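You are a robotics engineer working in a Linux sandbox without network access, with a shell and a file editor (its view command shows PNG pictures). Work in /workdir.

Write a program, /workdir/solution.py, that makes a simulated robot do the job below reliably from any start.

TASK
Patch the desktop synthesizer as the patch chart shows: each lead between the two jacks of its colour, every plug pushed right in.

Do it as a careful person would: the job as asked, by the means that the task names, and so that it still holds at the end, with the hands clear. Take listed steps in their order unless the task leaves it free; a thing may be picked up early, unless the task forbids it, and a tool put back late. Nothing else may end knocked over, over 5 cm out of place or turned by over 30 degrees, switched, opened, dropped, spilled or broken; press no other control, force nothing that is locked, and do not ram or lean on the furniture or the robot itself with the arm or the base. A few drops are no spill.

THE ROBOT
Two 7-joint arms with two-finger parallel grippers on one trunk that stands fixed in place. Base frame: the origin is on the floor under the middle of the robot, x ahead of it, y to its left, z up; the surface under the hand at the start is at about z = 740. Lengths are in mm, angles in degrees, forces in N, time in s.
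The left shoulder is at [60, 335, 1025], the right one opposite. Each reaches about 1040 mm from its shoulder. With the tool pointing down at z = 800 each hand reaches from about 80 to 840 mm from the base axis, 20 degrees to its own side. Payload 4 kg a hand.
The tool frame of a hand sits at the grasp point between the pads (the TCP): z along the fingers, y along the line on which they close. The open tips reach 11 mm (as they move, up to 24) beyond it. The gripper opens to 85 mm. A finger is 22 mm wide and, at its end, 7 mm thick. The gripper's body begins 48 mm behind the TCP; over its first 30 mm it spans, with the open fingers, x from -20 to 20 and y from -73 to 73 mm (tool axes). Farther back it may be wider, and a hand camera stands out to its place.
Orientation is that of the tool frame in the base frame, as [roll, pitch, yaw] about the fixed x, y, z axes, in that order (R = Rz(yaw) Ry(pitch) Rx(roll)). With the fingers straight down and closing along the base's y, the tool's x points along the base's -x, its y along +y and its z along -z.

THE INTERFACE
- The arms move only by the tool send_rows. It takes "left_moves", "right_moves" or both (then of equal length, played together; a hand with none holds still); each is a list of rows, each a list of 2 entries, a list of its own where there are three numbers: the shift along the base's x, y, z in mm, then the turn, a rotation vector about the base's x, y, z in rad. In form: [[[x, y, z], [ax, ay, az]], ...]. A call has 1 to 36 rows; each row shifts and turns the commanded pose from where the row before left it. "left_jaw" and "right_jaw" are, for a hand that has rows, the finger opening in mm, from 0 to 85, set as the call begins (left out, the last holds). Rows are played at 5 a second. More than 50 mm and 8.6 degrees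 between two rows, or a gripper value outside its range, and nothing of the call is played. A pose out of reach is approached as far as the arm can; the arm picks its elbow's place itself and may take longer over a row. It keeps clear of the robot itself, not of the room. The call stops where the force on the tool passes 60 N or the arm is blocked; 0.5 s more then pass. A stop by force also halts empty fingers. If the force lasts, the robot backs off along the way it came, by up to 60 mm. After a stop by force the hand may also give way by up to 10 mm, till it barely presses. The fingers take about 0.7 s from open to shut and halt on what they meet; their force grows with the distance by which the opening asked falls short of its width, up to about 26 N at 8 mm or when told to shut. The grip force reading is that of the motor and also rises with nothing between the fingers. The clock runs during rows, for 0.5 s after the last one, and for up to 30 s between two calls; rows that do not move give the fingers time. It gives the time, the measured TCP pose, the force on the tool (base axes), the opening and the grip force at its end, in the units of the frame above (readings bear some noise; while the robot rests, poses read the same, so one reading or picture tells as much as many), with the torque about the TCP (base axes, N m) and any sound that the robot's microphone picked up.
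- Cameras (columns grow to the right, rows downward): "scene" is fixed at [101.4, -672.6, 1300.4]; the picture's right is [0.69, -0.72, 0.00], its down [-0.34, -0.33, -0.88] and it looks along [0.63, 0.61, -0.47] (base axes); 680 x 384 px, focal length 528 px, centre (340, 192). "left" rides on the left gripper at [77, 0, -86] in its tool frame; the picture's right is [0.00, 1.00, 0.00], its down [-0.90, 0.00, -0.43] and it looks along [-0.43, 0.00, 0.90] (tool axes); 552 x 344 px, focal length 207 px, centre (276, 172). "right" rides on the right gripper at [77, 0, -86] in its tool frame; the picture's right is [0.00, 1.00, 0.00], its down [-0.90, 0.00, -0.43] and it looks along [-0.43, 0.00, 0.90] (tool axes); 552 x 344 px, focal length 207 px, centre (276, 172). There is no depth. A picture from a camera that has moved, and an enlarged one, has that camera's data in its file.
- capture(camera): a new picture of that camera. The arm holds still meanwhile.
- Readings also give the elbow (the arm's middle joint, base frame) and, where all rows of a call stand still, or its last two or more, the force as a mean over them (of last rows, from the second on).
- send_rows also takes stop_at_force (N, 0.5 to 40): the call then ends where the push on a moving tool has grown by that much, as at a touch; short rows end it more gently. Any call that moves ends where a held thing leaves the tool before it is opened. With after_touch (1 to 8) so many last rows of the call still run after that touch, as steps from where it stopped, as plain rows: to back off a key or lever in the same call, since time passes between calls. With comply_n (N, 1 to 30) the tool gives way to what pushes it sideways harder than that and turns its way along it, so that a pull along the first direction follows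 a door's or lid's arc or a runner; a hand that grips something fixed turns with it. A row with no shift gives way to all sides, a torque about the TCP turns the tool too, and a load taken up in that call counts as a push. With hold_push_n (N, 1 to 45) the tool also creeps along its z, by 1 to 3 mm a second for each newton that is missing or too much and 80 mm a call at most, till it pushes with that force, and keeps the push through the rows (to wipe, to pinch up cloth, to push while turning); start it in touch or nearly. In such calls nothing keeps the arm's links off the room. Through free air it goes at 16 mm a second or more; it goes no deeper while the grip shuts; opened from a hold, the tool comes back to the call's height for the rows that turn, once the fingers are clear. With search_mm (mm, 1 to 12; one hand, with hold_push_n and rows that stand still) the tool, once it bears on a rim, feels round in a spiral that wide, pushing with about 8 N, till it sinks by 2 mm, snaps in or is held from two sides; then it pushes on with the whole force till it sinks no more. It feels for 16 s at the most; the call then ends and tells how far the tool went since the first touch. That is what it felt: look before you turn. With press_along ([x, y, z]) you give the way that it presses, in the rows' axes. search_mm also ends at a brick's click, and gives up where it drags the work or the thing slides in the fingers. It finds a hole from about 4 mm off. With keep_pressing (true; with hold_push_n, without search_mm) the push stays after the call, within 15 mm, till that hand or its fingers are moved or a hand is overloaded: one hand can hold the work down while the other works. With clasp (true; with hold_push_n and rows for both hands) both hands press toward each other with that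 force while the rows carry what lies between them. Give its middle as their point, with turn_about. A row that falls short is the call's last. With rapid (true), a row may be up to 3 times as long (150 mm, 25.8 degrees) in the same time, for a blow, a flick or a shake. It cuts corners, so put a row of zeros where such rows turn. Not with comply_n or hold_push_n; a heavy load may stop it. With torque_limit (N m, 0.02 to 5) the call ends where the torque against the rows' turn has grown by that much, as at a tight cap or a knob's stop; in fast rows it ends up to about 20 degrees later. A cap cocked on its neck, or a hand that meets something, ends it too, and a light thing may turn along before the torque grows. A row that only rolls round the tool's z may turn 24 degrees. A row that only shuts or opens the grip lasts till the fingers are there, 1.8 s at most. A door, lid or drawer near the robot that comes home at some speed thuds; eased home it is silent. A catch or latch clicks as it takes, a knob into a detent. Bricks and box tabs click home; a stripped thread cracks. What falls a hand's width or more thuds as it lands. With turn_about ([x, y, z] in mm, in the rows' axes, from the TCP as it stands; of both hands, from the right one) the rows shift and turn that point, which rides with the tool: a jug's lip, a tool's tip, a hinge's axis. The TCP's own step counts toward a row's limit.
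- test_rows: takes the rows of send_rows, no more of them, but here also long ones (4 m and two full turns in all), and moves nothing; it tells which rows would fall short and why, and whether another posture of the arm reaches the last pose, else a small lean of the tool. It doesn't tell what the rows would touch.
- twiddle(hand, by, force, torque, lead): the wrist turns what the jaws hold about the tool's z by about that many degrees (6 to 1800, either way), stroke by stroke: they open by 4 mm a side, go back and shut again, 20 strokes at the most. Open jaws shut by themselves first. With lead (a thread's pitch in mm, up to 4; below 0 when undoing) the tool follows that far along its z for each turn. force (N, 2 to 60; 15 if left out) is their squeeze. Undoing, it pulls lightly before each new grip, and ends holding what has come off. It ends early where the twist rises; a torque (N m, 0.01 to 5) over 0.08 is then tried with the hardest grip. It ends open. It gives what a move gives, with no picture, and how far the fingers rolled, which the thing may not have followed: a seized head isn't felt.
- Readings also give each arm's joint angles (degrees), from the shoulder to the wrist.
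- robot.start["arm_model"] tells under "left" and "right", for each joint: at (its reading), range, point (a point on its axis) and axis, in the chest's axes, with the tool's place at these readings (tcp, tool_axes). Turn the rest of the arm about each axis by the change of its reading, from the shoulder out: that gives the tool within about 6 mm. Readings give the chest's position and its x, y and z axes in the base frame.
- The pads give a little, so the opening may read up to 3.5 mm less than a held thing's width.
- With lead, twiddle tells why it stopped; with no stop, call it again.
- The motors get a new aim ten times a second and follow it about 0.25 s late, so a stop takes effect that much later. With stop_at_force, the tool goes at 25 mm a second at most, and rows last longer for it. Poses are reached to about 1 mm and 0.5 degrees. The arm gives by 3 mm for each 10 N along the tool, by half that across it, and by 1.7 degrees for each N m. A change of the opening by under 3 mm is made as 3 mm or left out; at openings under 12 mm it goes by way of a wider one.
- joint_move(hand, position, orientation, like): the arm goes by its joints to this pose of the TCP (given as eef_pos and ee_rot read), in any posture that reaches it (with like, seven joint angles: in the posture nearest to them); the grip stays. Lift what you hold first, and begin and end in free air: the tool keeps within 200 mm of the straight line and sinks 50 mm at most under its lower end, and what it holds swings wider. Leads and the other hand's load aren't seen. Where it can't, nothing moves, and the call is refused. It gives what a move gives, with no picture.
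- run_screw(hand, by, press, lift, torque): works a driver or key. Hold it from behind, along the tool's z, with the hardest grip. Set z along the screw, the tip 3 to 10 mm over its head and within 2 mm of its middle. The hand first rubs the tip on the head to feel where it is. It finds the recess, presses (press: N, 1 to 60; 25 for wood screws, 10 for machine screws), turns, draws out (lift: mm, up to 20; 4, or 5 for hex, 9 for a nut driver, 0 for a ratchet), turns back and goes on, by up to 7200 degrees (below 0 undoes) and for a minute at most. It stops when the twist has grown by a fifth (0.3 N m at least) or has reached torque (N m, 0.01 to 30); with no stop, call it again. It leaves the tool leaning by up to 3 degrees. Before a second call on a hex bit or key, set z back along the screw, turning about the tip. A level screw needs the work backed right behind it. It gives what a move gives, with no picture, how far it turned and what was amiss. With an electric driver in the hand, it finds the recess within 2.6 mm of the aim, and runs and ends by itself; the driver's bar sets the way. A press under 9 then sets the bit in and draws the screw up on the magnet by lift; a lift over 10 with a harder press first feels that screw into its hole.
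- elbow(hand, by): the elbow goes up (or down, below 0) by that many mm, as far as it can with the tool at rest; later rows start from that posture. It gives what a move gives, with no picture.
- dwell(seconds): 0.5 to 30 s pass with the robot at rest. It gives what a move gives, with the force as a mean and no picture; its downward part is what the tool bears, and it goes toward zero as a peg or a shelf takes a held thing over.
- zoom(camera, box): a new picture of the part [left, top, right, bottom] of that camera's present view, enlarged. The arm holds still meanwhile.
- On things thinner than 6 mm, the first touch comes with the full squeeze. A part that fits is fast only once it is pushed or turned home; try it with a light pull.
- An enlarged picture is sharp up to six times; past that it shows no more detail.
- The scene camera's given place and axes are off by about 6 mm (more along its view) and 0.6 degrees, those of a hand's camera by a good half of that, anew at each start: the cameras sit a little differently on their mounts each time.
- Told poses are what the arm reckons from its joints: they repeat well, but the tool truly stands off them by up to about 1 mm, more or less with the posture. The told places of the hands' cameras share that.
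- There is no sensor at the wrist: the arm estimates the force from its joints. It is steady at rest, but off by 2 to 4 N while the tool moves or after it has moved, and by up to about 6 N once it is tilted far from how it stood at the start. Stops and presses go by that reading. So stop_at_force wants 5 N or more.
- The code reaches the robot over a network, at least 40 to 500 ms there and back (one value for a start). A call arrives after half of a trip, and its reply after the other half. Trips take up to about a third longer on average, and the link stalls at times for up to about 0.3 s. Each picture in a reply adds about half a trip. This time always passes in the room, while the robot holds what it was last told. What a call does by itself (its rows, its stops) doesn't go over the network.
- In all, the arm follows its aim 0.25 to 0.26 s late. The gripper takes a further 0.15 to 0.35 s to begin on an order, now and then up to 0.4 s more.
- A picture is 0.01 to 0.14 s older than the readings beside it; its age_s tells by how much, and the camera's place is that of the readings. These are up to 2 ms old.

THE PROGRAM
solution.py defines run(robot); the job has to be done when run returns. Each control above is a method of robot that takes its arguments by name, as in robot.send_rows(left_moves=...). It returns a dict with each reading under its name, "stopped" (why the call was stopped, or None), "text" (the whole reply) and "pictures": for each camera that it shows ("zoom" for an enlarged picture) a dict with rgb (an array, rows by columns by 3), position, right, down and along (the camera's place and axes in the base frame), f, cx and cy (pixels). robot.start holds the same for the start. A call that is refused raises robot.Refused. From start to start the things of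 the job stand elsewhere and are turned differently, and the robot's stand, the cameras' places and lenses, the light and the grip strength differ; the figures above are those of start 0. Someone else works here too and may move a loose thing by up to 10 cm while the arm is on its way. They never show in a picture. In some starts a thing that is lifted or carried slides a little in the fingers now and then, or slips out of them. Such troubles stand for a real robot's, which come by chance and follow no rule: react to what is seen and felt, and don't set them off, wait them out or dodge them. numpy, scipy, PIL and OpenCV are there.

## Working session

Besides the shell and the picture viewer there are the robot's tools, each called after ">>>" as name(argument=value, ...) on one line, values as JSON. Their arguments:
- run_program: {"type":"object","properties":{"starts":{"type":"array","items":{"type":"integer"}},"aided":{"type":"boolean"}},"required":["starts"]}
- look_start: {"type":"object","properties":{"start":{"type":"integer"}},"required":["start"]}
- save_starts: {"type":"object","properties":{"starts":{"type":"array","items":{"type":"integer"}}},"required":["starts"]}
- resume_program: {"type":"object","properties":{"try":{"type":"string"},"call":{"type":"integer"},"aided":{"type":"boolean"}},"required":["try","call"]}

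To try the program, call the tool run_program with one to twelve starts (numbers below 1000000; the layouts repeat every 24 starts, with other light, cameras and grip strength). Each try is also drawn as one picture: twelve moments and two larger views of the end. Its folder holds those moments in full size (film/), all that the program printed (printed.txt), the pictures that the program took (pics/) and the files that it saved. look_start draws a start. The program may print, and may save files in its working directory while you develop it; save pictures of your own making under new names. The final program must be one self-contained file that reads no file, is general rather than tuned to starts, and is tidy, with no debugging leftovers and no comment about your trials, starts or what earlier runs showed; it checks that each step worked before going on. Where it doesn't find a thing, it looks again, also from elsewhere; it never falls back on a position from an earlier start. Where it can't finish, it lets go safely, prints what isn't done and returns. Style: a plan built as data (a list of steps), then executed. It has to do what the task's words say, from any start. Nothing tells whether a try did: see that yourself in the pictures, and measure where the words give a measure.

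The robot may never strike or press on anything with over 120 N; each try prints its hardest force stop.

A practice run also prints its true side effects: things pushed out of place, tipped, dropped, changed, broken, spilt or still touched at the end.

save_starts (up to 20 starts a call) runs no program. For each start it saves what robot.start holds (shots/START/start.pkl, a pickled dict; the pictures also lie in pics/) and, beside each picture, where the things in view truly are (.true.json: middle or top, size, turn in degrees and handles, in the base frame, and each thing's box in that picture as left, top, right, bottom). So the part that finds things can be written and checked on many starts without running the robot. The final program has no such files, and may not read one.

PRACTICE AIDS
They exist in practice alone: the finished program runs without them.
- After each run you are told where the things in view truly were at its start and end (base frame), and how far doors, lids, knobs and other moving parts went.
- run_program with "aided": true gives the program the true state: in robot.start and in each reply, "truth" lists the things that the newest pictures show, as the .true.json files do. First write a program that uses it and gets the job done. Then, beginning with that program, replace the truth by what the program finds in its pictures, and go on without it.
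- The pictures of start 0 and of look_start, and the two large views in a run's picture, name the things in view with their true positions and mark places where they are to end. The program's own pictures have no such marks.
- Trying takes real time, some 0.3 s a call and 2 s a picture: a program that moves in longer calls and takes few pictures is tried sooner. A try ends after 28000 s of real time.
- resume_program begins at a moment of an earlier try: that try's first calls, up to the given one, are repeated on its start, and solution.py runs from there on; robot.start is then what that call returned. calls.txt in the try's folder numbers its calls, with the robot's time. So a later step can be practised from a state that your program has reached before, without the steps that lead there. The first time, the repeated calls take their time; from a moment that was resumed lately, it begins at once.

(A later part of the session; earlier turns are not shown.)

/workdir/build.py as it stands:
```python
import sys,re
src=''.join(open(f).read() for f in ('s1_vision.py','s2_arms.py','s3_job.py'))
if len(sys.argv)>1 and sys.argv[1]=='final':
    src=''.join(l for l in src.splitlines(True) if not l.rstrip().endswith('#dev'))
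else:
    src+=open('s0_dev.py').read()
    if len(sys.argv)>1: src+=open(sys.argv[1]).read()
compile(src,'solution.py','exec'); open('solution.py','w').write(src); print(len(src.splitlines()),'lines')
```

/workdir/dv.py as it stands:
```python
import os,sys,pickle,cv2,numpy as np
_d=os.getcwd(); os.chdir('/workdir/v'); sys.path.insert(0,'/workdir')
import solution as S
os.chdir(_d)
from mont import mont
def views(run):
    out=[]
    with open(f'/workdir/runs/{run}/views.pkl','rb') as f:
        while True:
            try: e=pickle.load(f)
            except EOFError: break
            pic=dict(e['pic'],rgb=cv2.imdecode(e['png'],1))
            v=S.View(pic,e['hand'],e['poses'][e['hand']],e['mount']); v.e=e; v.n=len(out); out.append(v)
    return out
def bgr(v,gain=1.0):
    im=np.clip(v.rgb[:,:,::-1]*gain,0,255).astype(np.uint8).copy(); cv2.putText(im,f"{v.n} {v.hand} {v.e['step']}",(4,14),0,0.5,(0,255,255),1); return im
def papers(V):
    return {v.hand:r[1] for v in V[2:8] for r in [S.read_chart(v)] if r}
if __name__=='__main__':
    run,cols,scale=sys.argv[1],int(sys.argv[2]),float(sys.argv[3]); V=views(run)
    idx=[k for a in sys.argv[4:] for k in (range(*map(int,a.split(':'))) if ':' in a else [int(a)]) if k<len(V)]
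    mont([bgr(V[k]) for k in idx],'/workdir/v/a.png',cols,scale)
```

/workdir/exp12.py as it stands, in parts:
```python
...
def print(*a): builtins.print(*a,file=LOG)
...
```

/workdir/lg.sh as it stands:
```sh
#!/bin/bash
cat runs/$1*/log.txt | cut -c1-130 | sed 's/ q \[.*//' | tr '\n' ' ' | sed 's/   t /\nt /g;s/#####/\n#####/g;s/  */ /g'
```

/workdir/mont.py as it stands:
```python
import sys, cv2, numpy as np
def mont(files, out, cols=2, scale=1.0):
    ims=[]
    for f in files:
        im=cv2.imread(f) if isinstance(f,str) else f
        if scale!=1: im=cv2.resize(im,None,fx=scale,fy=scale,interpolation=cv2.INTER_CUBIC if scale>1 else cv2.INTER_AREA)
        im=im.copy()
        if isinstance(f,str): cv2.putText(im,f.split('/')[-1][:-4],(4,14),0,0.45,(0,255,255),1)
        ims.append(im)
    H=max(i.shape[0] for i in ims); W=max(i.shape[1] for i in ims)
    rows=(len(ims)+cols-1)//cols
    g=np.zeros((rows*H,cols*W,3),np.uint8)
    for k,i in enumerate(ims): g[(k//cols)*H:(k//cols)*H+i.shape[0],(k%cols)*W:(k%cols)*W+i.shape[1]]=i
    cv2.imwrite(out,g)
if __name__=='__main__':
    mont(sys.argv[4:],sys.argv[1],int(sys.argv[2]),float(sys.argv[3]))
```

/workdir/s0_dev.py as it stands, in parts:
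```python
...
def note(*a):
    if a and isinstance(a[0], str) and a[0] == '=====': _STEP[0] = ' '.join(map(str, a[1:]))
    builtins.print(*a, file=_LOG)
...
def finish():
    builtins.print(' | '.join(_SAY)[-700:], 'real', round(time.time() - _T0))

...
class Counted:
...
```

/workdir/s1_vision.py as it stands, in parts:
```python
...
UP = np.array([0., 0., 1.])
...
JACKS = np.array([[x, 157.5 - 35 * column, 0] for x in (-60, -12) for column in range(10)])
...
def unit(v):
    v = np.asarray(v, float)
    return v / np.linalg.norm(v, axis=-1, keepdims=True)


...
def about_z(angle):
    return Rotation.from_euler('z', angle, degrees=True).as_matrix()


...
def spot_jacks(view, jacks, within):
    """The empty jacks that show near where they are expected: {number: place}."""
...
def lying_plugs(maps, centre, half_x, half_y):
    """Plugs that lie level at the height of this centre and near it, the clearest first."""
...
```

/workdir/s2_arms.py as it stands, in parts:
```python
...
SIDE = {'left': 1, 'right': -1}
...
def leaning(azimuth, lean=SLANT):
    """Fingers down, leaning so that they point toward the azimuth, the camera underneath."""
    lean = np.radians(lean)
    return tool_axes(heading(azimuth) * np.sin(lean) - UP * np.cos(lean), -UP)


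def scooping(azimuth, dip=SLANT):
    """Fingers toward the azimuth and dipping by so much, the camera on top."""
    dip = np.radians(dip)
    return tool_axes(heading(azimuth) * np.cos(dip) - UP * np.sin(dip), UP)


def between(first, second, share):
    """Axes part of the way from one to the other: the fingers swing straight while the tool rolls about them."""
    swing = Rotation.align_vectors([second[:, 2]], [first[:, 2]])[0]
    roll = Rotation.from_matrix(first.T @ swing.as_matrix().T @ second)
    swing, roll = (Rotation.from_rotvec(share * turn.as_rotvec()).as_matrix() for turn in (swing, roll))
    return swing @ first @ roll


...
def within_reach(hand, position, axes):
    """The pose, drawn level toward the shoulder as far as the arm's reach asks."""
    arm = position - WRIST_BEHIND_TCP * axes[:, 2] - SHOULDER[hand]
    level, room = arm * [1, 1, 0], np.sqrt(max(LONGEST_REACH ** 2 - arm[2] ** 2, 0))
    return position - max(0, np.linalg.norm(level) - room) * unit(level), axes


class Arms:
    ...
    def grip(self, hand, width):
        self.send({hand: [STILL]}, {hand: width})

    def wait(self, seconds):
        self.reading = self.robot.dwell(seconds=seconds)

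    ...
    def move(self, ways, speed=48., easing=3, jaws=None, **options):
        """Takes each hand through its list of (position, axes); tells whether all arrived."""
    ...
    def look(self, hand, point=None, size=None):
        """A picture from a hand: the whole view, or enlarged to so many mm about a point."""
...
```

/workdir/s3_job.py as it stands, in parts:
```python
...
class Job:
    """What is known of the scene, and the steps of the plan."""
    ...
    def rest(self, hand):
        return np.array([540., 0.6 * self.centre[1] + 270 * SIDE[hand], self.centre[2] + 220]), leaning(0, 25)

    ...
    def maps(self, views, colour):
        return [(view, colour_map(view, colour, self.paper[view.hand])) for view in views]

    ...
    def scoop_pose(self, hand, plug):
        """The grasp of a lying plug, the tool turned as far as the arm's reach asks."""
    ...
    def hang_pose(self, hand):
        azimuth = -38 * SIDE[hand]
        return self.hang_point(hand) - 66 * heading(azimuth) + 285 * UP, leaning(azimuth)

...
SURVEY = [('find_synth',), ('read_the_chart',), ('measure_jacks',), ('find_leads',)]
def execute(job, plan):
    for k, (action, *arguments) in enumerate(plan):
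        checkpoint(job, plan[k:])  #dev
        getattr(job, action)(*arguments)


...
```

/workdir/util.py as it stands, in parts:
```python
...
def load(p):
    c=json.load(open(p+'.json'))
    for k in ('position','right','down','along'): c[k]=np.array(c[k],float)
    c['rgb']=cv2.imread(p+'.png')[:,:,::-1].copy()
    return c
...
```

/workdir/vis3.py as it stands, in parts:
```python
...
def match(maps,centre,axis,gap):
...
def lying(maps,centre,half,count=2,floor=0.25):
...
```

View /workdir/start0/pics/000_scene.png

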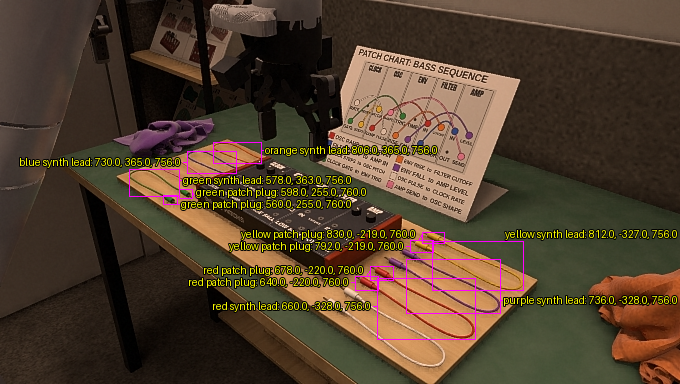

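```bash
cd /workdir; ls runs | tr '\n' ' '; echo; ./lg.sh 020 | cut -c1-170 | head -120
```

```text
002_start1 004_start0 005_start0 006_start0 007_start0 008_start0 009_start0 009_start1 009_start3 009_start5 010_start0 011_start10 011_start11 011_start13 011_start17 011_start18 011_start2 011_start20 011_start4 011_start6 011_start7 011_start8 011_start9 012_start0 012_start1 013_start0 013_start10 013_start27 013_start42 013_start61 013_start8 014_start0 014_start10 014_start27 014_start8 015_start10 016_start0 017_start0 017_start10 017_start27 017_start42 017_start61 017_start77 017_start8 017_start95 018_start0 019_start0 020_start0 021_start10 021_start27 021_start61 
[634.58 140.2 799.92] [622.77 144.5 844.47] 
##### 0.35 0.07 
t 69.0 l [622.9, 144.7, 850.0] [-179.8, 35.5, 160.2] F [-1.0, 0.6, 0.5] w 11.3 
t 69.9 l [622.7, 144.3, 850.8] [-179.7, 35.5, 160.3] F [-0.5, 0.3, 1.1] w 11.3 >> start depth -6.3 [([635.0, 140.0, 829.0], 1, 172.0)] 
t 71.8 l [623.0, 144.3, 840.0] [179.7, 35.9, 159.6] F [-1.6, 0.8, 6.1] w 11.3 >> touch depth 4.4 [([635.0, 140.0, 818.0], 2, 173.0)] 
t 73.2 l [623.0, 144.4, 837.3] [179.7, 36.1, 159.6] F [0.8, 0.9, 6.7] w 11.3 >> push depth 7.0 [([635.0, 140.0, 816.0], 3, 174.0)] 
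t 74.6 l [623.0, 144.4, 836.0] [179.5, 35.7, 159.5] F [1.8, 0.6, 11.2] w 11.3 >> push depth 8.4 [([635.0, 140.0, 814.0], 2, 175.0)] 
t 75.9 l [622.1, 144.6, 830.7] [179.7, 35.7, 159.6] F [2.6, 0.6, 7.5] w 10.7 !! None ['heard: snap'] >> push depth 13.7 [([634.0, 140.0, 809.0], 1, 177.0)] 
t 78.1 l [622.1, 144.8, 833.8] [179.7, 35.3, 159.6] F [-1.9, 1.4, -5.9] w 10.7 >> back depth 10.7 [([634.0, 140.0, 813.0], 1, 178.0)] 
t 80.3 l [622.5, 144.5, 861.3] [179.7, 35.7, 159.6] F [0.5, 0.1, -0.2] w 10.7 !! None ['heard: pop'] >> out depth -16.9 [([634.0, 140.0, 839.0], 2, 179.0)] 
##### 0.2 0.0 
t 82.0 l [623.8, 143.7, 850.3] [-179.7, 35.4, 160.0] F [-1.2, -0.1, -0.2] w 10.7 
t 82.9 l [622.5, 144.9, 850.4] [179.7, 35.6, 159.6] F [0.2, -0.1, -0.3] w 10.7 >> start depth -5.9 [([634.0, 140.0, 829.0], 2, 179.0)] 
t 84.9 l [622.6, 144.6, 840.1] [179.7, 35.7, 160.2] F [-0.1, 1.8, 6.1] w 10.7 >> touch depth 4.3 [([635.0, 140.0, 818.0], 2, 179.0)] 
t 86.2 l [622.4, 144.6, 836.9] [179.7, 35.9, 160.2] F [-0.4, 0.0, 5.7] w 10.7 >> push depth 7.5 [([634.0, 140.0, 815.0], 1, 179.0)] 
t 87.6 l [622.5, 144.6, 835.3] [179.6, 36.1, 160.1] F [-1.1, 0.6, 10.6] w 10.7 >> push depth 9.0 [([634.0, 140.0, 814.0], 1, 179.0)] 
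t 88.9 l [622.5, 144.9, 830.6] [179.8, 36.1, 160.2] F [1.6, 0.4, 7.2] w 10.7 !! None ['heard: snap'] >> push depth 13.7 [([634.0, 140.0, 809.0], 1, 180.0)] 
t 91.1 l [622.9, 144.6, 833.2] [-179.9, 35.2, 160.4] F [2.7, -1.1, -5.2] w 10.7 >> back depth 11.3 [([635.0, 140.0, 811.0], 2, 180.0)] 
t 93.2 l [623.6, 145.1, 861.3] [179.9, 35.4, 160.3] F [0.1, -0.6, -0.3] w 10.7 !! None ['heard: pop'] >> out depth -16.8 [] 
##### 0.55 0.07 
t 95.0 l [622.2, 143.7, 850.6] [-179.8, 35.8, 159.9] F [-0.4, 1.4, 1.2] w 10.7 
t 95.9 l [622.7, 145.0, 850.9] [179.8, 35.4, 160.2] F [-0.1, 0.9, -0.2] w 10.7 >> start depth -6.4 [([634.0, 140.0, 829.0], 1, 180.0)] 
t 97.8 l [622.5, 144.7, 840.1] [179.8, 35.5, 159.7] F [-0.8, -0.1, 5.1] w 10.7 >> touch depth 4.4 [([635.0, 140.0, 818.0], 1, 179.0)] 
t 99.1 l [622.6, 144.5, 836.6] [179.7, 35.7, 159.7] F [0.1, 0.6, 5.5] w 10.7 >> push depth 7.8 [([634.0, 140.0, 815.0], 1, 179.0)] 
t 100.5 l [622.2, 144.8, 835.8] [179.7, 35.9, 159.7] F [2.2, 0.9, 8.0] w 10.7 >> push depth 8.6 [([634.0, 140.0, 814.0], 1, 179.0)] 
t 101.8 l [621.7, 145.0, 834.6] [180.0, 36.2, 159.8] F [3.8, -0.5, 11.7] w 10.7 >> push depth 9.7 [([634.0, 140.0, 813.0], 0, 180.0)] 
t 103.1 l [620.9, 145.3, 830.6] [180.0, 35.9, 159.8] F [7.6, -2.5, 11.4] w 10.7 !! None ['heard: snap'] >> push depth 13.8 [([633.0, 140.0, 809.0], 2, -179.0)] 
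t 105.7 l [621.1, 145.1, 833.8] [-180.0, 35.1, 159.7] F [-2.3, 1.4, -4.9] w 10.7 >> back depth 10.8 [([633.0, 140.0, 812.0], 1, -179.0)] 
t 107.8 l [623.2, 144.5, 861.0] [-180.0, 35.6, 159.8] F [0.2, -0.4, 1.4] w 10.7 !! None ['heard: pop'] >> out depth -16.5 [([635.0, 140.0, 839.0], 0, -179.0)] 
```

```bash
cd /workdir; for r in runs/017*; do echo $r; grep -h "^touched\|^searched" $r/log.txt | awk '{printf "%s %s%s %.1f | ", substr($1,1,1), substr($2,1,2), substr($3,1,1), $5} END {print ""}'; done; cat t12.py; grep -A12 "===== plug_in" runs/017_start0/log.txt | head -60 | cut -c1-200
```

```text
runs/017_start0
t yel 6.8 | t yer 7.2 | t orl 1.7 | s orl 9.9 | t orr 7.4 | t pul 6.7 | t pur 10.6 | t bll 10.5 | t blr 6.8 | t rel 8.0 | t rer 0.7 | s rer 10.0 | t pir -0.5 | s pir 7.4 | t pil 10.9 | t whr 10.9 | t whl -0.1 | s whl 8.9 | t grl 11.0 | t grr -2.3 | s grr 4.8 | 
runs/017_start10
t yel 8.1 | t yer 8.5 | t orl 8.2 | t orr 7.8 | t pul 0.8 | s pul 7.0 | t pur 9.3 | t bll 10.8 | t blr 7.7 | t rel 7.7 | t rer 1.3 | s rer 8.6 | t pir -0.7 | s pir -0.6 | t pil 1.5 | s pil 5.1 | t whr 0.7 | s whr 9.2 | t whl 2.2 | s whl 10.4 | t grl 2.3 | s grl 4.2 | t grr -0.6 | s grr 0.0 | 
runs/017_start27
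t orl 7.8 | t orr 9.4 | t yel -0.4 | s yel 7.9 | t yer 7.3 | t bll 8.7 | t blr 7.4 | t pul 0.3 | s pul 8.9 | t pur 9.2 | t pir 9.2 | t pil 9.5 | t rel 0.4 | s rel 9.4 | t rer -0.1 | s rer 7.5 | t grl 9.0 | t grr 6.1 | 
runs/017_start42
t yel 6.3 | t yer 9.1 | t orl 9.2 | t orr -1.8 | s orr 3.3 | t pul -0.7 | s pul 8.9 | t pur 9.7 | t bll 11.8 | t blr -0.9 | s blr 7.9 | t rel 6.6 | t rer 4.7 | s rer 9.7 | t pir -0.7 | s pir 9.5 | t pil 3.3 | s pil 12.7 | t whr 9.2 | t whl 8.0 | t grl 11.7 | t grr -0.5 | s grr 6.8 | 
runs/017_start61
t yel 8.3 | t yer 7.2 | t orl 10.3 | t orr 7.2 | t pul 0.8 | s pul 8.6 | t pur 10.3 | t bll 10.7 | t blr 8.8 | 
runs/017_start77
t orl 10.6 | t orr 8.1 | t yel 6.0 | t yer 8.9 | t bll 10.8 | t blr 5.7 | t pul 8.2 | t pur 11.1 | t rel 7.7 | t rer 5.1 | t pir 7.2 | t pil 7.6 | t grl 3.6 | s grl 11.4 | t grr -1.3 | s grr 5.5 | t whr 9.0 | t whl -0.1 | s whl 7.4 | 
runs/017_start8

runs/017_start95
t yel 6.8 | t yer 1.5 | s yer 8.5 | t orl 7.4 | t orr -0.3 | s orr 6.7 | t pul 2.0 | s pul 8.4 | t pur 1.0 | s pur 8.6 | t bll 8.0 | t blr 0.5 | s blr 13.2 | t rel 8.4 | t rer -0.5 | s rer 7.8 | t pir 0.7 | s pir 8.1 | t pil 8.5 | t whr 2.1 | s whr 9.2 | t whl 0.1 | s whl 7.1 | t grl 9.4 | t grr 0.9 | s grr 6.9 | 
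import dv,cv2,numpy as np,sys,re
from mont import mont
S=dv.S
np.set_printoptions(precision=1,suppress=True,linewidth=200)
run=sys.argv[1]
V=dv.views(run)
E=[v for v in V if v.e['step'].startswith('examine')]
held=[(m[0],np.array(m[1].split(),float) if 0 else np.array(m[1].replace(',',' ').split(),float),np.array(m[2].replace(',',' ').split(),float)) for m in re.findall(r'held (\w+) Plug\(centre=array\(\[(.*?)\]\), axis=array\(\[(.*?)\]\)',open(f'runs/{run}/log.txt').read())]
ims=[]
for k in range(0,len(E),2):
    own,side=E[k],E[k+1]; h=own.hand; c=own.e['step'].split()[1]; p,ax=own.e['poses'][h]
    T=[t for t in own.e['truth'] if c in t['name'] and 'plug' in t['name'] and np.linalg.norm(np.array(t['centre'])-p)<50]
    _,hc,ha=held[k//2]
    print(c,h,own.e['widths'][h],'assumed',hc-3*0+ha*2,round(np.degrees(np.arctan2(ha[0],ha[2])),1),'true',[((np.array(t['centre'])-p)@ax,t['tilt'],t['yaw']) for t in T])
    if k<12: ims+=[dv.bgr(own,1.3),dv.bgr(side,1.3)]
mont(ims,'/workdir/v/a.png',4,0.7)
===== plug_in yellow
call 41
   t 67.0 l [621.8, 143.8, 851.5] [-179.7, 35.5, 160.2] F [-0.4, 0.2, 0.8] w 11.3 q [-11, 44, -42, 111, 102, 24, 91]
   t 67.0 r [666.0, -36.0, 965.9] [-179.7, 35.0, -159.7] F [-1.2, 0.1, 2.0] w 11.6 q [-5, 48, -62, 86, 74, 50, 122]
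  pic 23 left real 121
   t 69.6 l [623.7, 144.4, 837.6] [-179.8, 35.8, 160.2] F [-0.7, 2.7, 1.3] w 10.7 q [-11, 46, -42, 112, 108, 25, 86]
   !! stopped in row 8 (left hand): the force on the tool changed by as much as was asked; the commanded pose now lies on the row's line, as far along as the tool got ["stopped in row 8 (left hand): t
touched yellow left 1 6.814803517042918
   t 72.3 l [624.0, 144.1, 837.1] [179.8, 36.6, 159.9] F [-6.7, 4.1, 21.9] w 10.7 q [-11, 46, -43, 112, 112, 26, 84]
pushed yellow left 1 22 7.1322374006944855 False
   t 75.0 l [625.6, 143.4, 832.6] [179.6, 37.1, 159.7] F [-6.9, 3.2, 30.4] w 10.7 q [-11, 48, -44, 112, 115, 28, 82]
pushed yellow left 1 32 11.513109440931515 False
   t 76.7 l [626.8, 143.7, 831.4] [179.6, 37.1, 159.7] F [0.2, -0.3, 2.6] w 23.5 q [-11, 48, -44, 112, 115, 28, 81]
--
===== plug_in orange
call 78
   t 136.9 l [619.2, 41.0, 851.6] [179.5, 35.2, 159.8] F [-0.3, 0.7, 0.1] w 11.6 q [-2, 52, -54, 103, 98, 42, 93]
   t 136.9 r [672.8, -137.9, 965.9] [179.8, 37.6, -160.1] F [-0.5, 0.3, 2.0] w 11.6 q [-20, 43, -60, 96, 73, 37, 127]
  pic 36 left real 319
   t 139.3 l [619.7, 41.1, 842.0] [-179.9, 35.3, 160.1] F [0.7, -0.2, 0.8] w 11.6 q [-2, 53, -53, 103, 100, 42, 91]
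   !! stopped in row 7 (left hand): the force on the tool changed by as much as was asked; the commanded pose now lies on the row's line, as far along as the tool got ["stopped in row 7 (left hand): t
touched orange left 4 1.6764579730906206
   t 148.9 l [616.1, 42.2, 833.2] [179.4, 37.0, 159.9] F [1.9, -0.5, 2.8] w 11.6 q [-1, 54, -51, 106, 106, 42, 84]
   !! stopped in row 6 (left hand): it sank and bears again, or is held from two sides; the commanded pose is now the measured one ['the left tool went since the first touch: [-3.1, 1.1, -5.3]', 'stop
searched orange left 4 9.921070548874475
   t 151.6 l [618.3, 41.3, 823.9] [179.1, 38.5, 159.6] F [-1.5, 2.4, 20.0] w 11.3 q [0, 55, -51, 107, 112, 42, 80]
   !! None ['heard: snap']
--
===== plug_in purple
call 118
   t 213.6 l [623.8, 4.4, 852.2] [-179.7, 36.9, 159.8] F [0.6, -0.4, -0.3] w 11.3 q [5, 51, -48, 100, 98, 38, 90]
   t 213.6 r [667.1, -175.2, 966.0] [-180.0, 34.9, -159.8] F [0.1, -0.1, 1.9] w 11.6 q [-26, 44, -66, 96, 69, 40, 134]
  pic 51 left real 541
   t 216.1 l [624.6, 4.2, 837.1] [180.0, 37.4, 160.1] F [1.0, 1.5, 2.5] w 10.7 q [6, 52, -46, 100, 102, 39, 85]
   !! stopped in row 8 (left hand): the force on the tool changed by as much as was asked; the commanded pose now lies on the row's line, as far along as the tool got ["stopped in row 8 (left hand): t
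touched purple left 5 6.710479036237153
   t 218.8 l [625.1, 3.7, 836.6] [179.8, 38.4, 160.2] F [-4.9, 5.4, 22.1] w 10.7 q [6, 53, -46, 101, 105, 39, 82]
pushed purple left 5 22 6.988610565282812 False
   t 221.5 l [626.7, 3.4, 831.7] [179.7, 39.2, 160.0] F [-4.4, 5.0, 30.1] w 10.7 q [7, 53, -45, 102, 108, 39, 80]
pushed purple left 5 32 11.701449077593026 False
   t 223.2 l [627.1, 3.1, 831.2] [179.8, 39.3, 160.1] F [-0.2, 0.4, 1.1] w 23.5 q [7, 53, -45, 102, 108, 39, 79]
--
===== plug_in blue
call 154
   t 280.0 l [618.9, -29.1, 851.8] [-179.9, 35.1, 160.0] F [0.2, -0.1, -1.2] w 11.6 q [8, 54, -52, 95, 93, 45, 95]
   t 280.0 r [672.1, -208.1, 965.9] [-179.8, 37.1, -159.6] F [-0.1, -0.4, 1.1] w 10.7 q [-30, 42, -63, 99, 68, 34, 137]
  pic 64 left real 740
   t 283.0 l [620.0, -28.5, 833.2] [-179.9, 35.2, 160.0] F [0.4, -0.5, 1.7] w 11.6 q [8, 56, -50, 95, 96, 44, 92]
   !! stopped in row 10 (left hand): the force on the tool changed by as much as was asked; the commanded pose now lies on the row's line, as far along as the tool got ["stopped in row 10 (left hand):
touched blue left 6 10.507817398743377
   t 285.7 l [620.6, -29.2, 828.4] [180.0, 36.5, 160.0] F [-4.4, 3.9, 20.9] w 10.7 q [9, 56, -49, 96, 100, 43, 88]
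pushed blue left 6 22 14.889832425257538 False
   t 288.4 l [621.7, -29.6, 824.2] [179.9, 37.2, 160.0] F [-3.6, 6.3, 30.3] w 10.7 q [9, 57, -48, 97, 102, 43, 86]
pushed blue left 6 32 18.85541508896216 False
   t 290.1 l [622.2, -30.1, 823.6] [179.9, 37.3, 159.9] F [0.7, 1.8, -0.3] w 23.5 q [10, 56, -48, 97, 102, 43, 85]
--
===== plug_in red
call 190
   t 345.1 l [623.4, 108.8, 852.0] [179.9, 36.5, 159.9] F [-0.2, 0.6, -0.1] w 10.7 q [-10, 48, -50, 109, 104, 33, 90]
   t 345.1 r [666.0, -71.3, 966.0] [179.9, 35.0, -159.6] F [0.7, 0.6, 1.8] w 11.6 q [-10, 45, -60, 90, 71, 45, 125]
```

```bash
cd /workdir; python3 build.py; cat > t15.py <<'E'
import dv,numpy as np,sys,re,pickle
S=dv.S
np.set_printoptions(precision=1,suppress=True,linewidth=200)
rows=[]
for run in sys.argv[1:]:
    log=open(f'runs/{run}/log.txt').read().split('\n')
    V=dv.views(run)
    st=[]
    with open(f'runs/{run}/states.pkl','rb') as f:
        while True:
            try: st.append(pickle.load(f))
            except EOFError: break
    states={(p[0][1]):s for n,s,m,l,p in st if p[0][0]=='plug_in'}
    pic=None; went=None
    for i,l in enumerate(log):
        m=re.match(r'\s+pic (\d+)',l)
        if m: pic=int(m[1])
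        if l.startswith('touched'):
            _,c,h,j,d=l.split(); v=V[pic]; s=states[c]; p,ax=v.e['poses'][h]
            jack=s['centre']+S.JACKS[int(j)]@S.about_z(s['yaw']).T
            kind='picked' if np.allclose(s['held'][h][1],S.PICKED_AT) else 'caught'
            T=[t for t in v.e['truth'] if c in t['name'] and 'plug' in t['name'] and np.linalg.norm(np.array(t['centre'])-jack)<50]
            fw=S.unit(ax[:,2]*[1,1,0]); lf=np.cross(S.UP,fw); F=np.stack([fw,lf,S.UP],1)
            w=re.search(r'first touch: \[(.*?)\]',' '.join(log[i:i+4]))
            w=np.array(w[1].split(','),float)@F if w else None
            e=(np.array(T[0]['centre'])-jack)@F if T else None
            print(run[4:],c[:3],h[0],kind,'d',round(float(d),1),'centre',e,'tilt',T[0]['tilt'] if T else None,'went',w)
            if e is not None: rows.append((h,kind,e))
for h in ('left','right'):
    for k in ('picked','caught'):
        E=np.array([e for a,b,e in rows if a==h and b==k]); print(h,k,len(E),E.mean(0),E.std(0))
E
python3 t15.py 017_start0 017_start10 017_start27 017_start42 017_start77 017_start95 | grep -v "went None" | cut -c1-120
```

```text
881 lines
start0 ora l picked d 1.7 centre [ 0.8  0.1 31.1] tilt 1 went [-3.3  0.  -5.3]
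start0 red r picked d 0.7 centre [ 0.5  0.3 36.1] tilt 0 went [-2.6 -0.3 -8.6]
start0 pin r caught d -0.5 centre None tilt None went [-0.6  0.2 -7.9]
start0 whi l caught d -0.1 centre None tilt None went [-2.1 -0.  -9.2]
start0 gre r caught d -2.3 centre [ 2.2  0.8 29.1] tilt 3 went [-0.7  0.9 -6.8]
start10 pur l caught d 0.8 centre None tilt None went [-1.2  0.1 -6.3]
start10 red r picked d 1.3 centre [ 0.5 -0.1 34.4] tilt 0 went [ 0.4  0.1 -5.8]
start10 pin r caught d -0.7 centre None tilt None went [-3.4 -5.8 -0.3]
start10 pin l picked d 1.5 centre None tilt None went [ 1.9 -5.4 -3.6]
start10 whi r picked d 0.7 centre None tilt None went [-7.9  1.4 -8.4]
start10 whi l caught d 2.2 centre None tilt None went [-3.6 -4.2 -8.3]
start10 gre l picked d 2.3 centre [-1.1 -0.6 32.4] tilt 0 went [-0.3 -6.4 -2.5]
start10 gre r caught d -0.6 centre [ 1.8  0.5 29.4] tilt 1 went [-2.5 -6.5 -0.8]
start27 yel l caught d -0.4 centre [ 0.3 -0.6 30.7] tilt 1 went [-1.4 -0.6 -8.4]
start27 pur l caught d 0.3 centre None tilt None went [-1.4 -0.7 -9. ]
start27 red l caught d 0.4 centre [ 0.6 -0.6 31.7] tilt 1 went [-1.9 -0.8 -8.8]
start27 red r picked d -0.1 centre [-0.8 -0.1 32.7] tilt 1 went [-0.3  0.1 -5.5]
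start42 ora r caught d -1.8 centre [ 2.1  0.6 27.6] tilt 3 went [-4.2  2.9 -5.3]
start42 pur l caught d -0.7 centre None tilt None went [-2.9  0.6 -5.4]
start42 blu r caught d -0.9 centre [ 2.1  0.6 27.6] tilt 1 went [-3.4 -0.3 -5. ]
start42 red r picked d 4.7 centre [-0.2  0.4 32.6] tilt 2 went [-1.8  1.  -5.1]
start42 pin r caught d -0.7 centre None tilt None went [-3.8 -1.5 -6.8]
start42 pin l picked d 3.3 centre None tilt None went [-1.1 -2.6 -6.4]
start42 gre r caught d -0.5 centre [ 3.   0.3 28.6] tilt 4 went [-5.6 -1.8 -4.7]
start77 gre l picked d 3.6 centre [ 0.4 -0.7 31.9] tilt 1 went [-2.7 -0.3 -5.2]
start77 gre r caught d -1.3 centre [ 1.1 -0.2 27.9] tilt 2 went [-0.2 -0.2 -6.6]
start77 whi l caught d -0.1 centre None tilt None went [-0.6  0.2 -7.4]
start95 yel r picked d 1.5 centre [-1.6  1.2 32.1] tilt 1 went [-1.  -0.7 -7.2]
start95 ora r caught d -0.3 centre [-0.6  0.8 31.1] tilt 4 went [-2.4 -0.8 -7.2]
start95 pur l caught d 2.0 centre None tilt None went [-0.3 -0.1 -5.8]
start95 pur r picked d 1.0 centre None tilt None went [-0.7 -0.1 -5.8]
start95 blu r caught d 0.5 centre [-1.6  1.2 31.1] tilt 0 went [ -0.1  -0.9 -10.4]
start95 red r picked d -0.5 centre [-0.3  1.8 34.1] tilt 1 went [-1.7 -1.3 -6.7]
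start95 pin r caught d 0.7 centre None tilt None went [-1.5 -0.6 -7.4]
start95 whi r picked d 2.1 centre None tilt None went [-0.1 -0.7 -7.6]
start95 whi l caught d 0.1 centre None tilt None went [-1.7  0.1 -6.9]
start95 gre r caught d 0.9 centre [-0.3  1.8 33.1] tilt 3 went [ 0.1 -1.  -6.1]
left picked 18 [-0.7 -0.4 32.1] [1.1 0.7 1. ]
left caught 12 [-0.1 -0.8 30. ] [0.6 0.5 1.9]
right picked 12 [-0.2  0.4 32.6] [0.6 0.6 1.6]
right caught 18 [ 0.4  0.4 29.8] [1.4 0.5 1.7]
```

```bash
cd /workdir; cat > t16.py <<'E'
import dv,numpy as np,sys
for run in sys.argv[1:]:
    V=dv.views(run); last={}
    names=set()
    for v in V:
        for t in v.e['truth'] or []:
            names.add(t['name'])
            if 'plug' in t['name'] or 'lead' in t['name']: continue
            k=t['name']; c=(*t['centre'],t.get('yaw'))
            if k not in last or np.abs(np.subtract(c,last[k])).max()>1.5: 
                if k in last or 'synth' in k: print(run,v.n,v.e['step'],k,c)
                last[k]=c
print(names)
E
python3 t16.py 017_start0 017_start10 017_start27 017_start42 017_start61 017_start77 017_start8 017_start95 | cut -c1-400 | head -60; cat runs/017_start10/printed.txt | cut -c1-600
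```

```text
{'green patch plug', 'red patch plug', 'red synth lead', 'yellow synth lead', 'blue patch plug', 'yellow patch plug', 'orange synth lead', 'green synth lead', 'purple synth lead', 'blue synth lead', 'orange patch plug'}
yel 8 15 32 11 | yer 9 15 32 13 | orl 8 13 32 11 | orr 8 11 0 17 | pul 1 14 32 11 | pur 9 17 0 18 | bll 11 16 32 11 | blr 8 14 32 12 | rel 8 14 32 11 | rer 1 10 0 18 | pir -1 -1 0 21 | pil 2 19 0 21 | whr 1 18 0 14 | whl 2 17 32 13 | grl 2 11 0 9 | grr -1 0 0 31 real 2957
```

```bash
cd /workdir; cat > t17.py <<'E'
import dv,numpy as np,sys,re,pickle
S=dv.S
np.set_printoptions(precision=1,suppress=True,linewidth=200)
for run in sys.argv[1:]:
    V=dv.views(run)
    with open(f'runs/{run}/states.pkl','rb') as f:
        for _ in range(6): n,s,m,l,p=pickle.load(f)
    J=s['centre']+S.JACKS@S.about_z(s['yaw']).T
    for v in V:
        if v.e['step'].startswith('plug_in'):
            f=S.spot_jacks(v,J,9)
            if f: print(run[4:],v.n,v.hand[0],v.e['step'][8:],len(f),np.median([p-J[k] for k,p in f.items()],0)[:2],end=' | ')
    print('\n')
E
python3 t17.py 017_start10 017_start0 017_start42 | sed 's/start[0-9]* //g'
```

```text
23 l yellow 3 [-1.5  0.2] | 24 l yellow 1 [-1.8  0.2] | 25 r yellow 4 [2.6 0.1] | 26 r yellow 1 [2.8 0. ] | 36 l orange 5 [-2.2  0.2] | 37 l orange 1 [-2.   0.2] | 38 r orange 4 [1.9 0.4] | 39 r orange 2 [ 1.5 -0.1] | 49 l purple 1 [-2.2  0.2] | 51 r purple 2 [1.6 0.1] | 52 r purple 1 [1.8 0. ] | 62 l blue 3 [-2.2  0.5] | 64 r blue 2 [1.4 0.2] | 75 l red 2 [-1.8  0.2] | 77 r red 2 [ 1.6 -0.1] | 90 r pink 1 [-8.2 -3. ] | 105 r white 1 [-4.8 -3.2] | 107 l white 2 [-7.5 -3.6] | 108 l white 1 [-7.8 -2.5] | 118 l green 1 [-7.5 -3. ] | 119 l green 1 [-7.8 -2.8] | 120 r green 1 [-5.5 -4. ] | 121 r green 1 [-5.5 -4. ] |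 122 l green 2 [-7.1 -3.5] | 123 r green 4 [-7.4 -3.2] | 

23 l yellow 6 [0.5 0.5] | 24 l yellow 2 [0.4 0.8] | 25 r yellow 4 [-1.1  0. ] | 26 r yellow 1 [-1.5 -0.5] | 36 l orange 6 [0.5 0.5] | 37 l orange 1 [0.  0.5] | 38 r orange 3 [-0.5  0.2] | 39 r orange 2 [ 0.  -0.5] | 51 l purple 4 [1.  0.5] | 53 r purple 2 [-0.8  0.1] | 54 r purple 2 [-0.8  0.2] | 64 l blue 4 [0.8 0.5] | 66 r blue 2 [-0.8 -0.1] | 67 r blue 2 [-0.5 -0.2] | 77 l red 2 [0.9 0.2] | 79 r red 1 [-1.2  0. ] | 90 r pink 2 [-1.1 -0.1] | 92 l pink 3 [0.2 0.5] | 93 l pink 1 [0.2 0.5] | 103 r white 1 [-1.  -0.5] | 105 l white 2 [0.1 0.4] | 106 l white 1 [1.  0.2] | 120 l green 1 [0.2 0. ] | 122 r green 1 [-1.8 -0.2] | 124 l green 4 [-0.2 -0.9] | 125 r green 2 [-1.5 -0.5] | 

33 l yellow 6 [ 0.2 -1.4] | 34 l yellow 2 [ 0.8 -1.2] | 35 r yellow 4 [-0.8  0.8] | 36 r yellow 1 [-0.8  1. ] | 46 l orange 6 [ 0.  -1.1] | 47 l orange 1 [ 0.8 -1.2] | 48 r orange 4 [-1.1  0.6] | 49 r orange 2 [-0.8  1. ] | 59 l purple 2 [ 0.2 -1.1] | 61 r purple 3 [-0.5  0.8] | 62 r purple 2 [-1.1  0.8] | 72 l blue 4 [ 0.5 -1.4] | 74 r blue 3 [-0.5  1. ] | 75 r blue 2 [-0.5  1.1] | 85 l red 2 [ 0.5 -1.5] | 87 r red 1 [-0.5  0.5] | 104 r pink 3 [-1.2  1. ] | 106 l pink 2 [ 0.5 -1.4] | 117 r white 1 [-0.8  1. ] | 119 l white 2 [ 0.8 -1.6] | 120 l white 1 [ 0.2 -1.5] | 138 l green 1 [ 0.8 -1.5] | 140 r green 1 [-0.8  0.8] | 142 l green 4 [ 0.5 -1.5] | 143 r green 4 [0.2 1. ] | 
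```

```bash
cd /workdir; awk '/pic 77 /,/pic 92 /' runs/017_start10/log.txt | cut -c1-150 | sed 's/ q \[.*//' ; python3 dv.py 017_start10 3 0.8 77 78 90 91 122 123
```

```text
  pic 77 right real 889
   t 356.5 r [665.2, 61.7, 843.1] [-179.9, 35.1, -160.2] F [2.5, 2.2, 3.9] w 11.5
   !! stopped in row 8 (right hand): the force on the tool changed by as much as was asked; the commanded pose now lies on the row's line, as far alon
touched red right 16 1.2712287747241078
   t 362.9 r [665.6, 61.9, 836.0] [179.9, 34.4, -160.2] F [1.3, 1.8, 2.8] w 11.5
   !! stopped in row 6 (right hand): it sank and bears again, or is held from two sides; the commanded pose is now the measured one ['the right tool w
searched red right 16 8.586068318257126
   t 365.6 r [666.4, 62.8, 834.6] [179.8, 35.5, -160.3] F [-4.7, -3.2, 21.6] w 11.5
pushed red right 16 22 9.645353135412613 False
   t 368.2 r [667.5, 62.9, 833.6] [179.8, 36.3, -160.4] F [-8.7, -5.9, 31.4] w 11.5
pushed red right 16 32 10.387564236364547 False
   t 370.8 r [667.1, 62.6, 834.6] [179.3, 35.7, -160.7] F [1.0, 0.7, 2.5] w 24.0
   t 372.0 r [643.8, 53.4, 836.7] [-179.8, 34.3, -160.3] F [10.6, 5.7, -9.7] w 24.0
  pic 78 right real 993
standing [ 0.36 -1.   18.29] 0.8970128816366195
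SAY rer 1 10 0 18
   t 375.7 r [537.5, -197.9, 1027.6] [179.7, 25.1, -179.9] F [0.4, 2.1, 0.5] w 24.0
   !! None ['heard: pop']
===== pick pink
call 203
   t 381.5 l [630.9, 422.2, 823.8] [179.8, -55.0, -89.1] F [1.2, 1.6, 1.7] w 30.4
  pic 79 left real 1055
pick pink Plug(centre=array([631.21, 359.15, 760.55]), axis=array([ 0.01, -1.  ,  0.  ]), score=0.6406932791074116) [Plug(centre=array([632.1 , 359.06
   t 384.1 l [631.5, 377.6, 777.8] [179.9, -55.0, -88.7] F [0.3, 1.5, 0.1] w 30.4
   t 385.5 l [631.4, 377.5, 777.7] [179.8, -55.0, -88.6] F [0.4, 1.6, 0.2] w 11.5
   t 391.6 l [509.2, 260.8, 1215.5] [179.9, 34.9, 141.8] F [0.7, 2.2, 1.3] w 11.5
===== catch pink
call 208
   t 394.3 r [511.6, 127.5, 1049.0] [179.8, 35.1, -118.1] F [0.2, 0.3, -0.3] w 46.1
  pic 80 left real 1170
  pic 81 right real 1173
hanging pink Plug(centre=array([576.49, 243.75, 927.68]), axis=array([-0.03, -0.1 , -0.99]), score=0.6505582289516658) off [14.79 23.12 -2.87]
  pic 82 left real 1186
  pic 83 right real 1188
hanging pink Plug(centre=array([573.5 , 249.2 , 926.02]), axis=array([-0.07, -0.02, -1.  ]), score=0.5535735618809334) off [11.8  28.57 -4.53]
  pic 84 left real 1199
  pic 85 right real 1201
hanging pink Plug(centre=array([573.41, 249.05, 926.14]), axis=array([-0.08, -0.03, -1.  ]), score=0.5549933828215863) off [11.71 28.42 -4.41]
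   t 405.2 r [567.7, 238.2, 945.1] [-179.7, 34.9, -117.9] F [0.1, -0.2, 0.4] w 46.1
   t 407.4 r [567.6, 238.2, 944.4] [-179.7, 34.9, -117.9] F [0.2, -0.6, 0.7] w 10.9
===== examine pink
call 220
   t 409.9 l [592.4, 309.4, 1040.4] [-179.5, 35.1, 135.3] F [0.3, 0.2, 0.8] w 11.5
   t 409.9 r [592.0, 190.1, 1040.6] [-179.9, 35.0, -134.9] F [-0.2, 0.6, -1.1] w 10.9
  pic 86 left real 1263
  pic 87 right real 1265
held left Plug(centre=array([-4.32,  0.  , 24.82]), axis=array([0.57, 0.  , 0.82]), score=0)
  pic 88 right real 1268
  pic 89 left real 1271
held right Plug(centre=array([ 0.35,  0.  , 22.02]), axis=array([0.63, 0.  , 0.78]), score=0)
===== plug_in pink
call 225
   t 414.6 r [621.0, -42.5, 851.1] [-179.8, 38.8, -159.5] F [0.9, 1.8, 1.6] w 10.9
   t 414.6 l [661.5, 178.8, 904.6] [179.7, 35.0, 159.4] F [-0.9, 2.8, 1.5] w 11.5
  pic 90 right real 1302
   t 416.7 r [622.1, -43.3, 844.7] [179.6, 38.7, -160.0] F [1.2, 1.2, 1.7] w 10.9
   !! stopped in row 6 (right hand): the force on the tool changed by as much as was asked; the commanded pose now lies on the row's line, as far alon
touched pink right 9 -0.7459452773595245
   t 434.0 r [621.1, -49.1, 844.3] [180.0, 39.9, -160.2] F [6.5, 0.6, 8.5] w 10.9
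   !! None ['the right tool went since the first touch: [-1.2, -6.6, -0.3]']
searched pink right 9 -0.6367529004540131
   t 435.7 r [620.7, -49.0, 844.2] [180.0, 39.9, -160.1] F [3.3, 1.2, 0.0] w 23.7
   t 436.9 r [589.8, -59.5, 872.5] [179.7, 38.8, -160.3] F [1.5, 0.8, -1.1] w 23.7
  pic 91 right real 1488
standing [-0.07  0.18 20.52] 0.05431590466029169
SAY pir -1 -1 0 21
   t 440.1 r [539.7, -197.8, 1020.4] [-179.8, 25.0, -179.8] F [0.2, 1.6, 1.0] w 23.7
   t 443.2 l [661.8, 179.1, 852.1] [-179.9, 35.0, 160.0] F [-0.3, 4.1, 1.3] w 11.5
  pic 92 left real 1536
```

View /workdir/v/a.png

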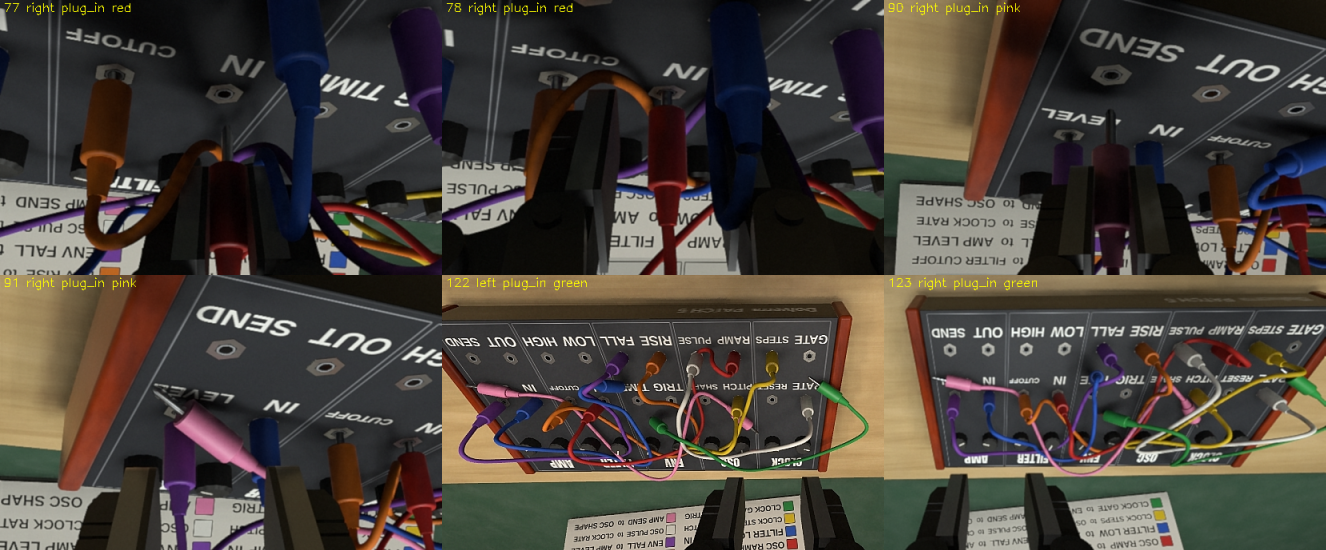

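```bash
cd /workdir; python3 - <<'E'
import dv
from mont import mont
V=dv.views('017_start10')
mont([dv.bgr(V[k],g) for k,g in ((77,2.2),(78,2.2),(87,2.0),(89,2.0))],'v/a.png',2,1.3)
E
```

```text
(no output)
```

View /workdir/v/a.png

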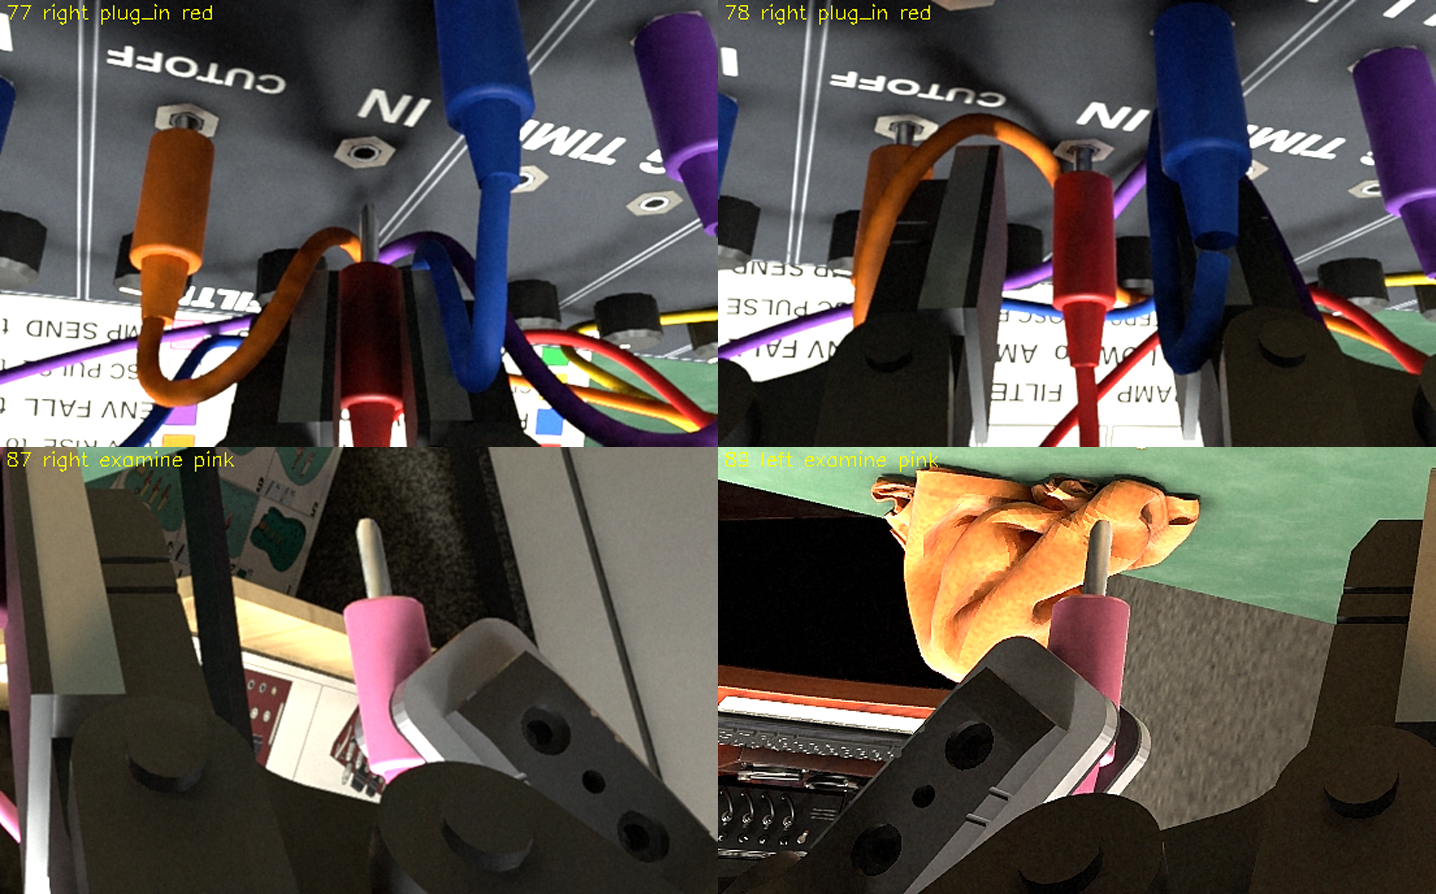

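```bash
cd /workdir; cat > e2.py <<'E'

def lift_poses(job, hand, plug, position, axes, variant):
    side = SIDE[hand]
    back, upright = -40 * plug.axis, leaning(-15 * side)
    shares = {'rot': (0, .2, .45, .7, 1), 'flat': (0, 0, 0, 0, 0)}[variant]
    lift = [(position + h * UP + b * back, between(axes, upright, s)) for h, b, s in zip((70, 140, 220, 300, 390), (0, .5, 1, 1, 1), shares)]
    lift.append((np.array([560, position[1], job.board + 460]), leaning(-25 * side)))
    return [within_reach(hand, *pose) for pose in lift] + [job.hang_pose(hand)]

def grab(job, colour, which):
    arms = job.arms
    plug = which(job.lying.pop(colour), key=lambda p: p.centre[0])
    hand = 'left' if plug.centre[1] > job.centre[1] else 'right'
    side = SIDE[hand]
    position, axes, azimuth = job.scoop_pose(hand, plug)
    hover = position - 55 * axes[:, 2] + 15 * UP
    arms.move({hand: [(np.array([560, position[1], job.board + 240]), scooping(-50 * side, 45)),
                      within_reach(hand, hover + 60 * UP, axes), (hover, axes)]}, jaws={hand: 30})
    seen = lying_plugs(job.maps([arms.look(hand, plug.centre, 90)], colour), plug.centre, 25, 25)
    if not seen: return None
    plug = min(seen, key=lambda p: np.linalg.norm(p.centre - plug.centre))
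    position, axes, azimuth = job.scoop_pose(hand, plug)
    arms.move({hand: [(position + 18 * UP, axes), (position - 0.3 * UP, axes)]}, 12, 2)
    arms.grip(hand, 0)
    return hand, plug, position, axes

def run(robot):
    robot = Counted(robot); job = Job(robot); arms = job.arms
    execute(job, SURVEY)
    def snap(colour, tag, box=(280, 120, 600, 384)):
        r = robot.zoom(camera='scene', box=list(box))
        cv2.imwrite(f'z_{colour}_{tag}.png', r['pictures']['zoom']['rgb'][:, :, ::-1])
        note('>>', colour, tag, [(t['centre'], t['tilt'], t['yaw']) for t in r['truth'] if t['name'] == colour + ' patch plug'])
    for colour, which, variant in (('yellow', min, 'rot'), ('white', max, 'rot'), ('purple', min, 'flat'), ('red', max, 'flat')):
        hand, plug, position, axes = grab(job, colour, which)
        snap(colour, 0)
        poses = lift_poses(job, hand, plug, position, axes, variant)
        for k, pose in enumerate(poses[:5]):
            arms.move({hand: [pose]}, easing=2); snap(colour, k + 1)
        arms.move({hand: poses[5:]})
        arms.move({hand: [(np.array([380, -300, 1150.]), leaning(30))]}); arms.grip(hand, 60); arms.wait(1)
        arms.move({hand: [job.rest(hand)]})
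    finish()
E
python3 build.py e2.py
```

```text
924 lines
```

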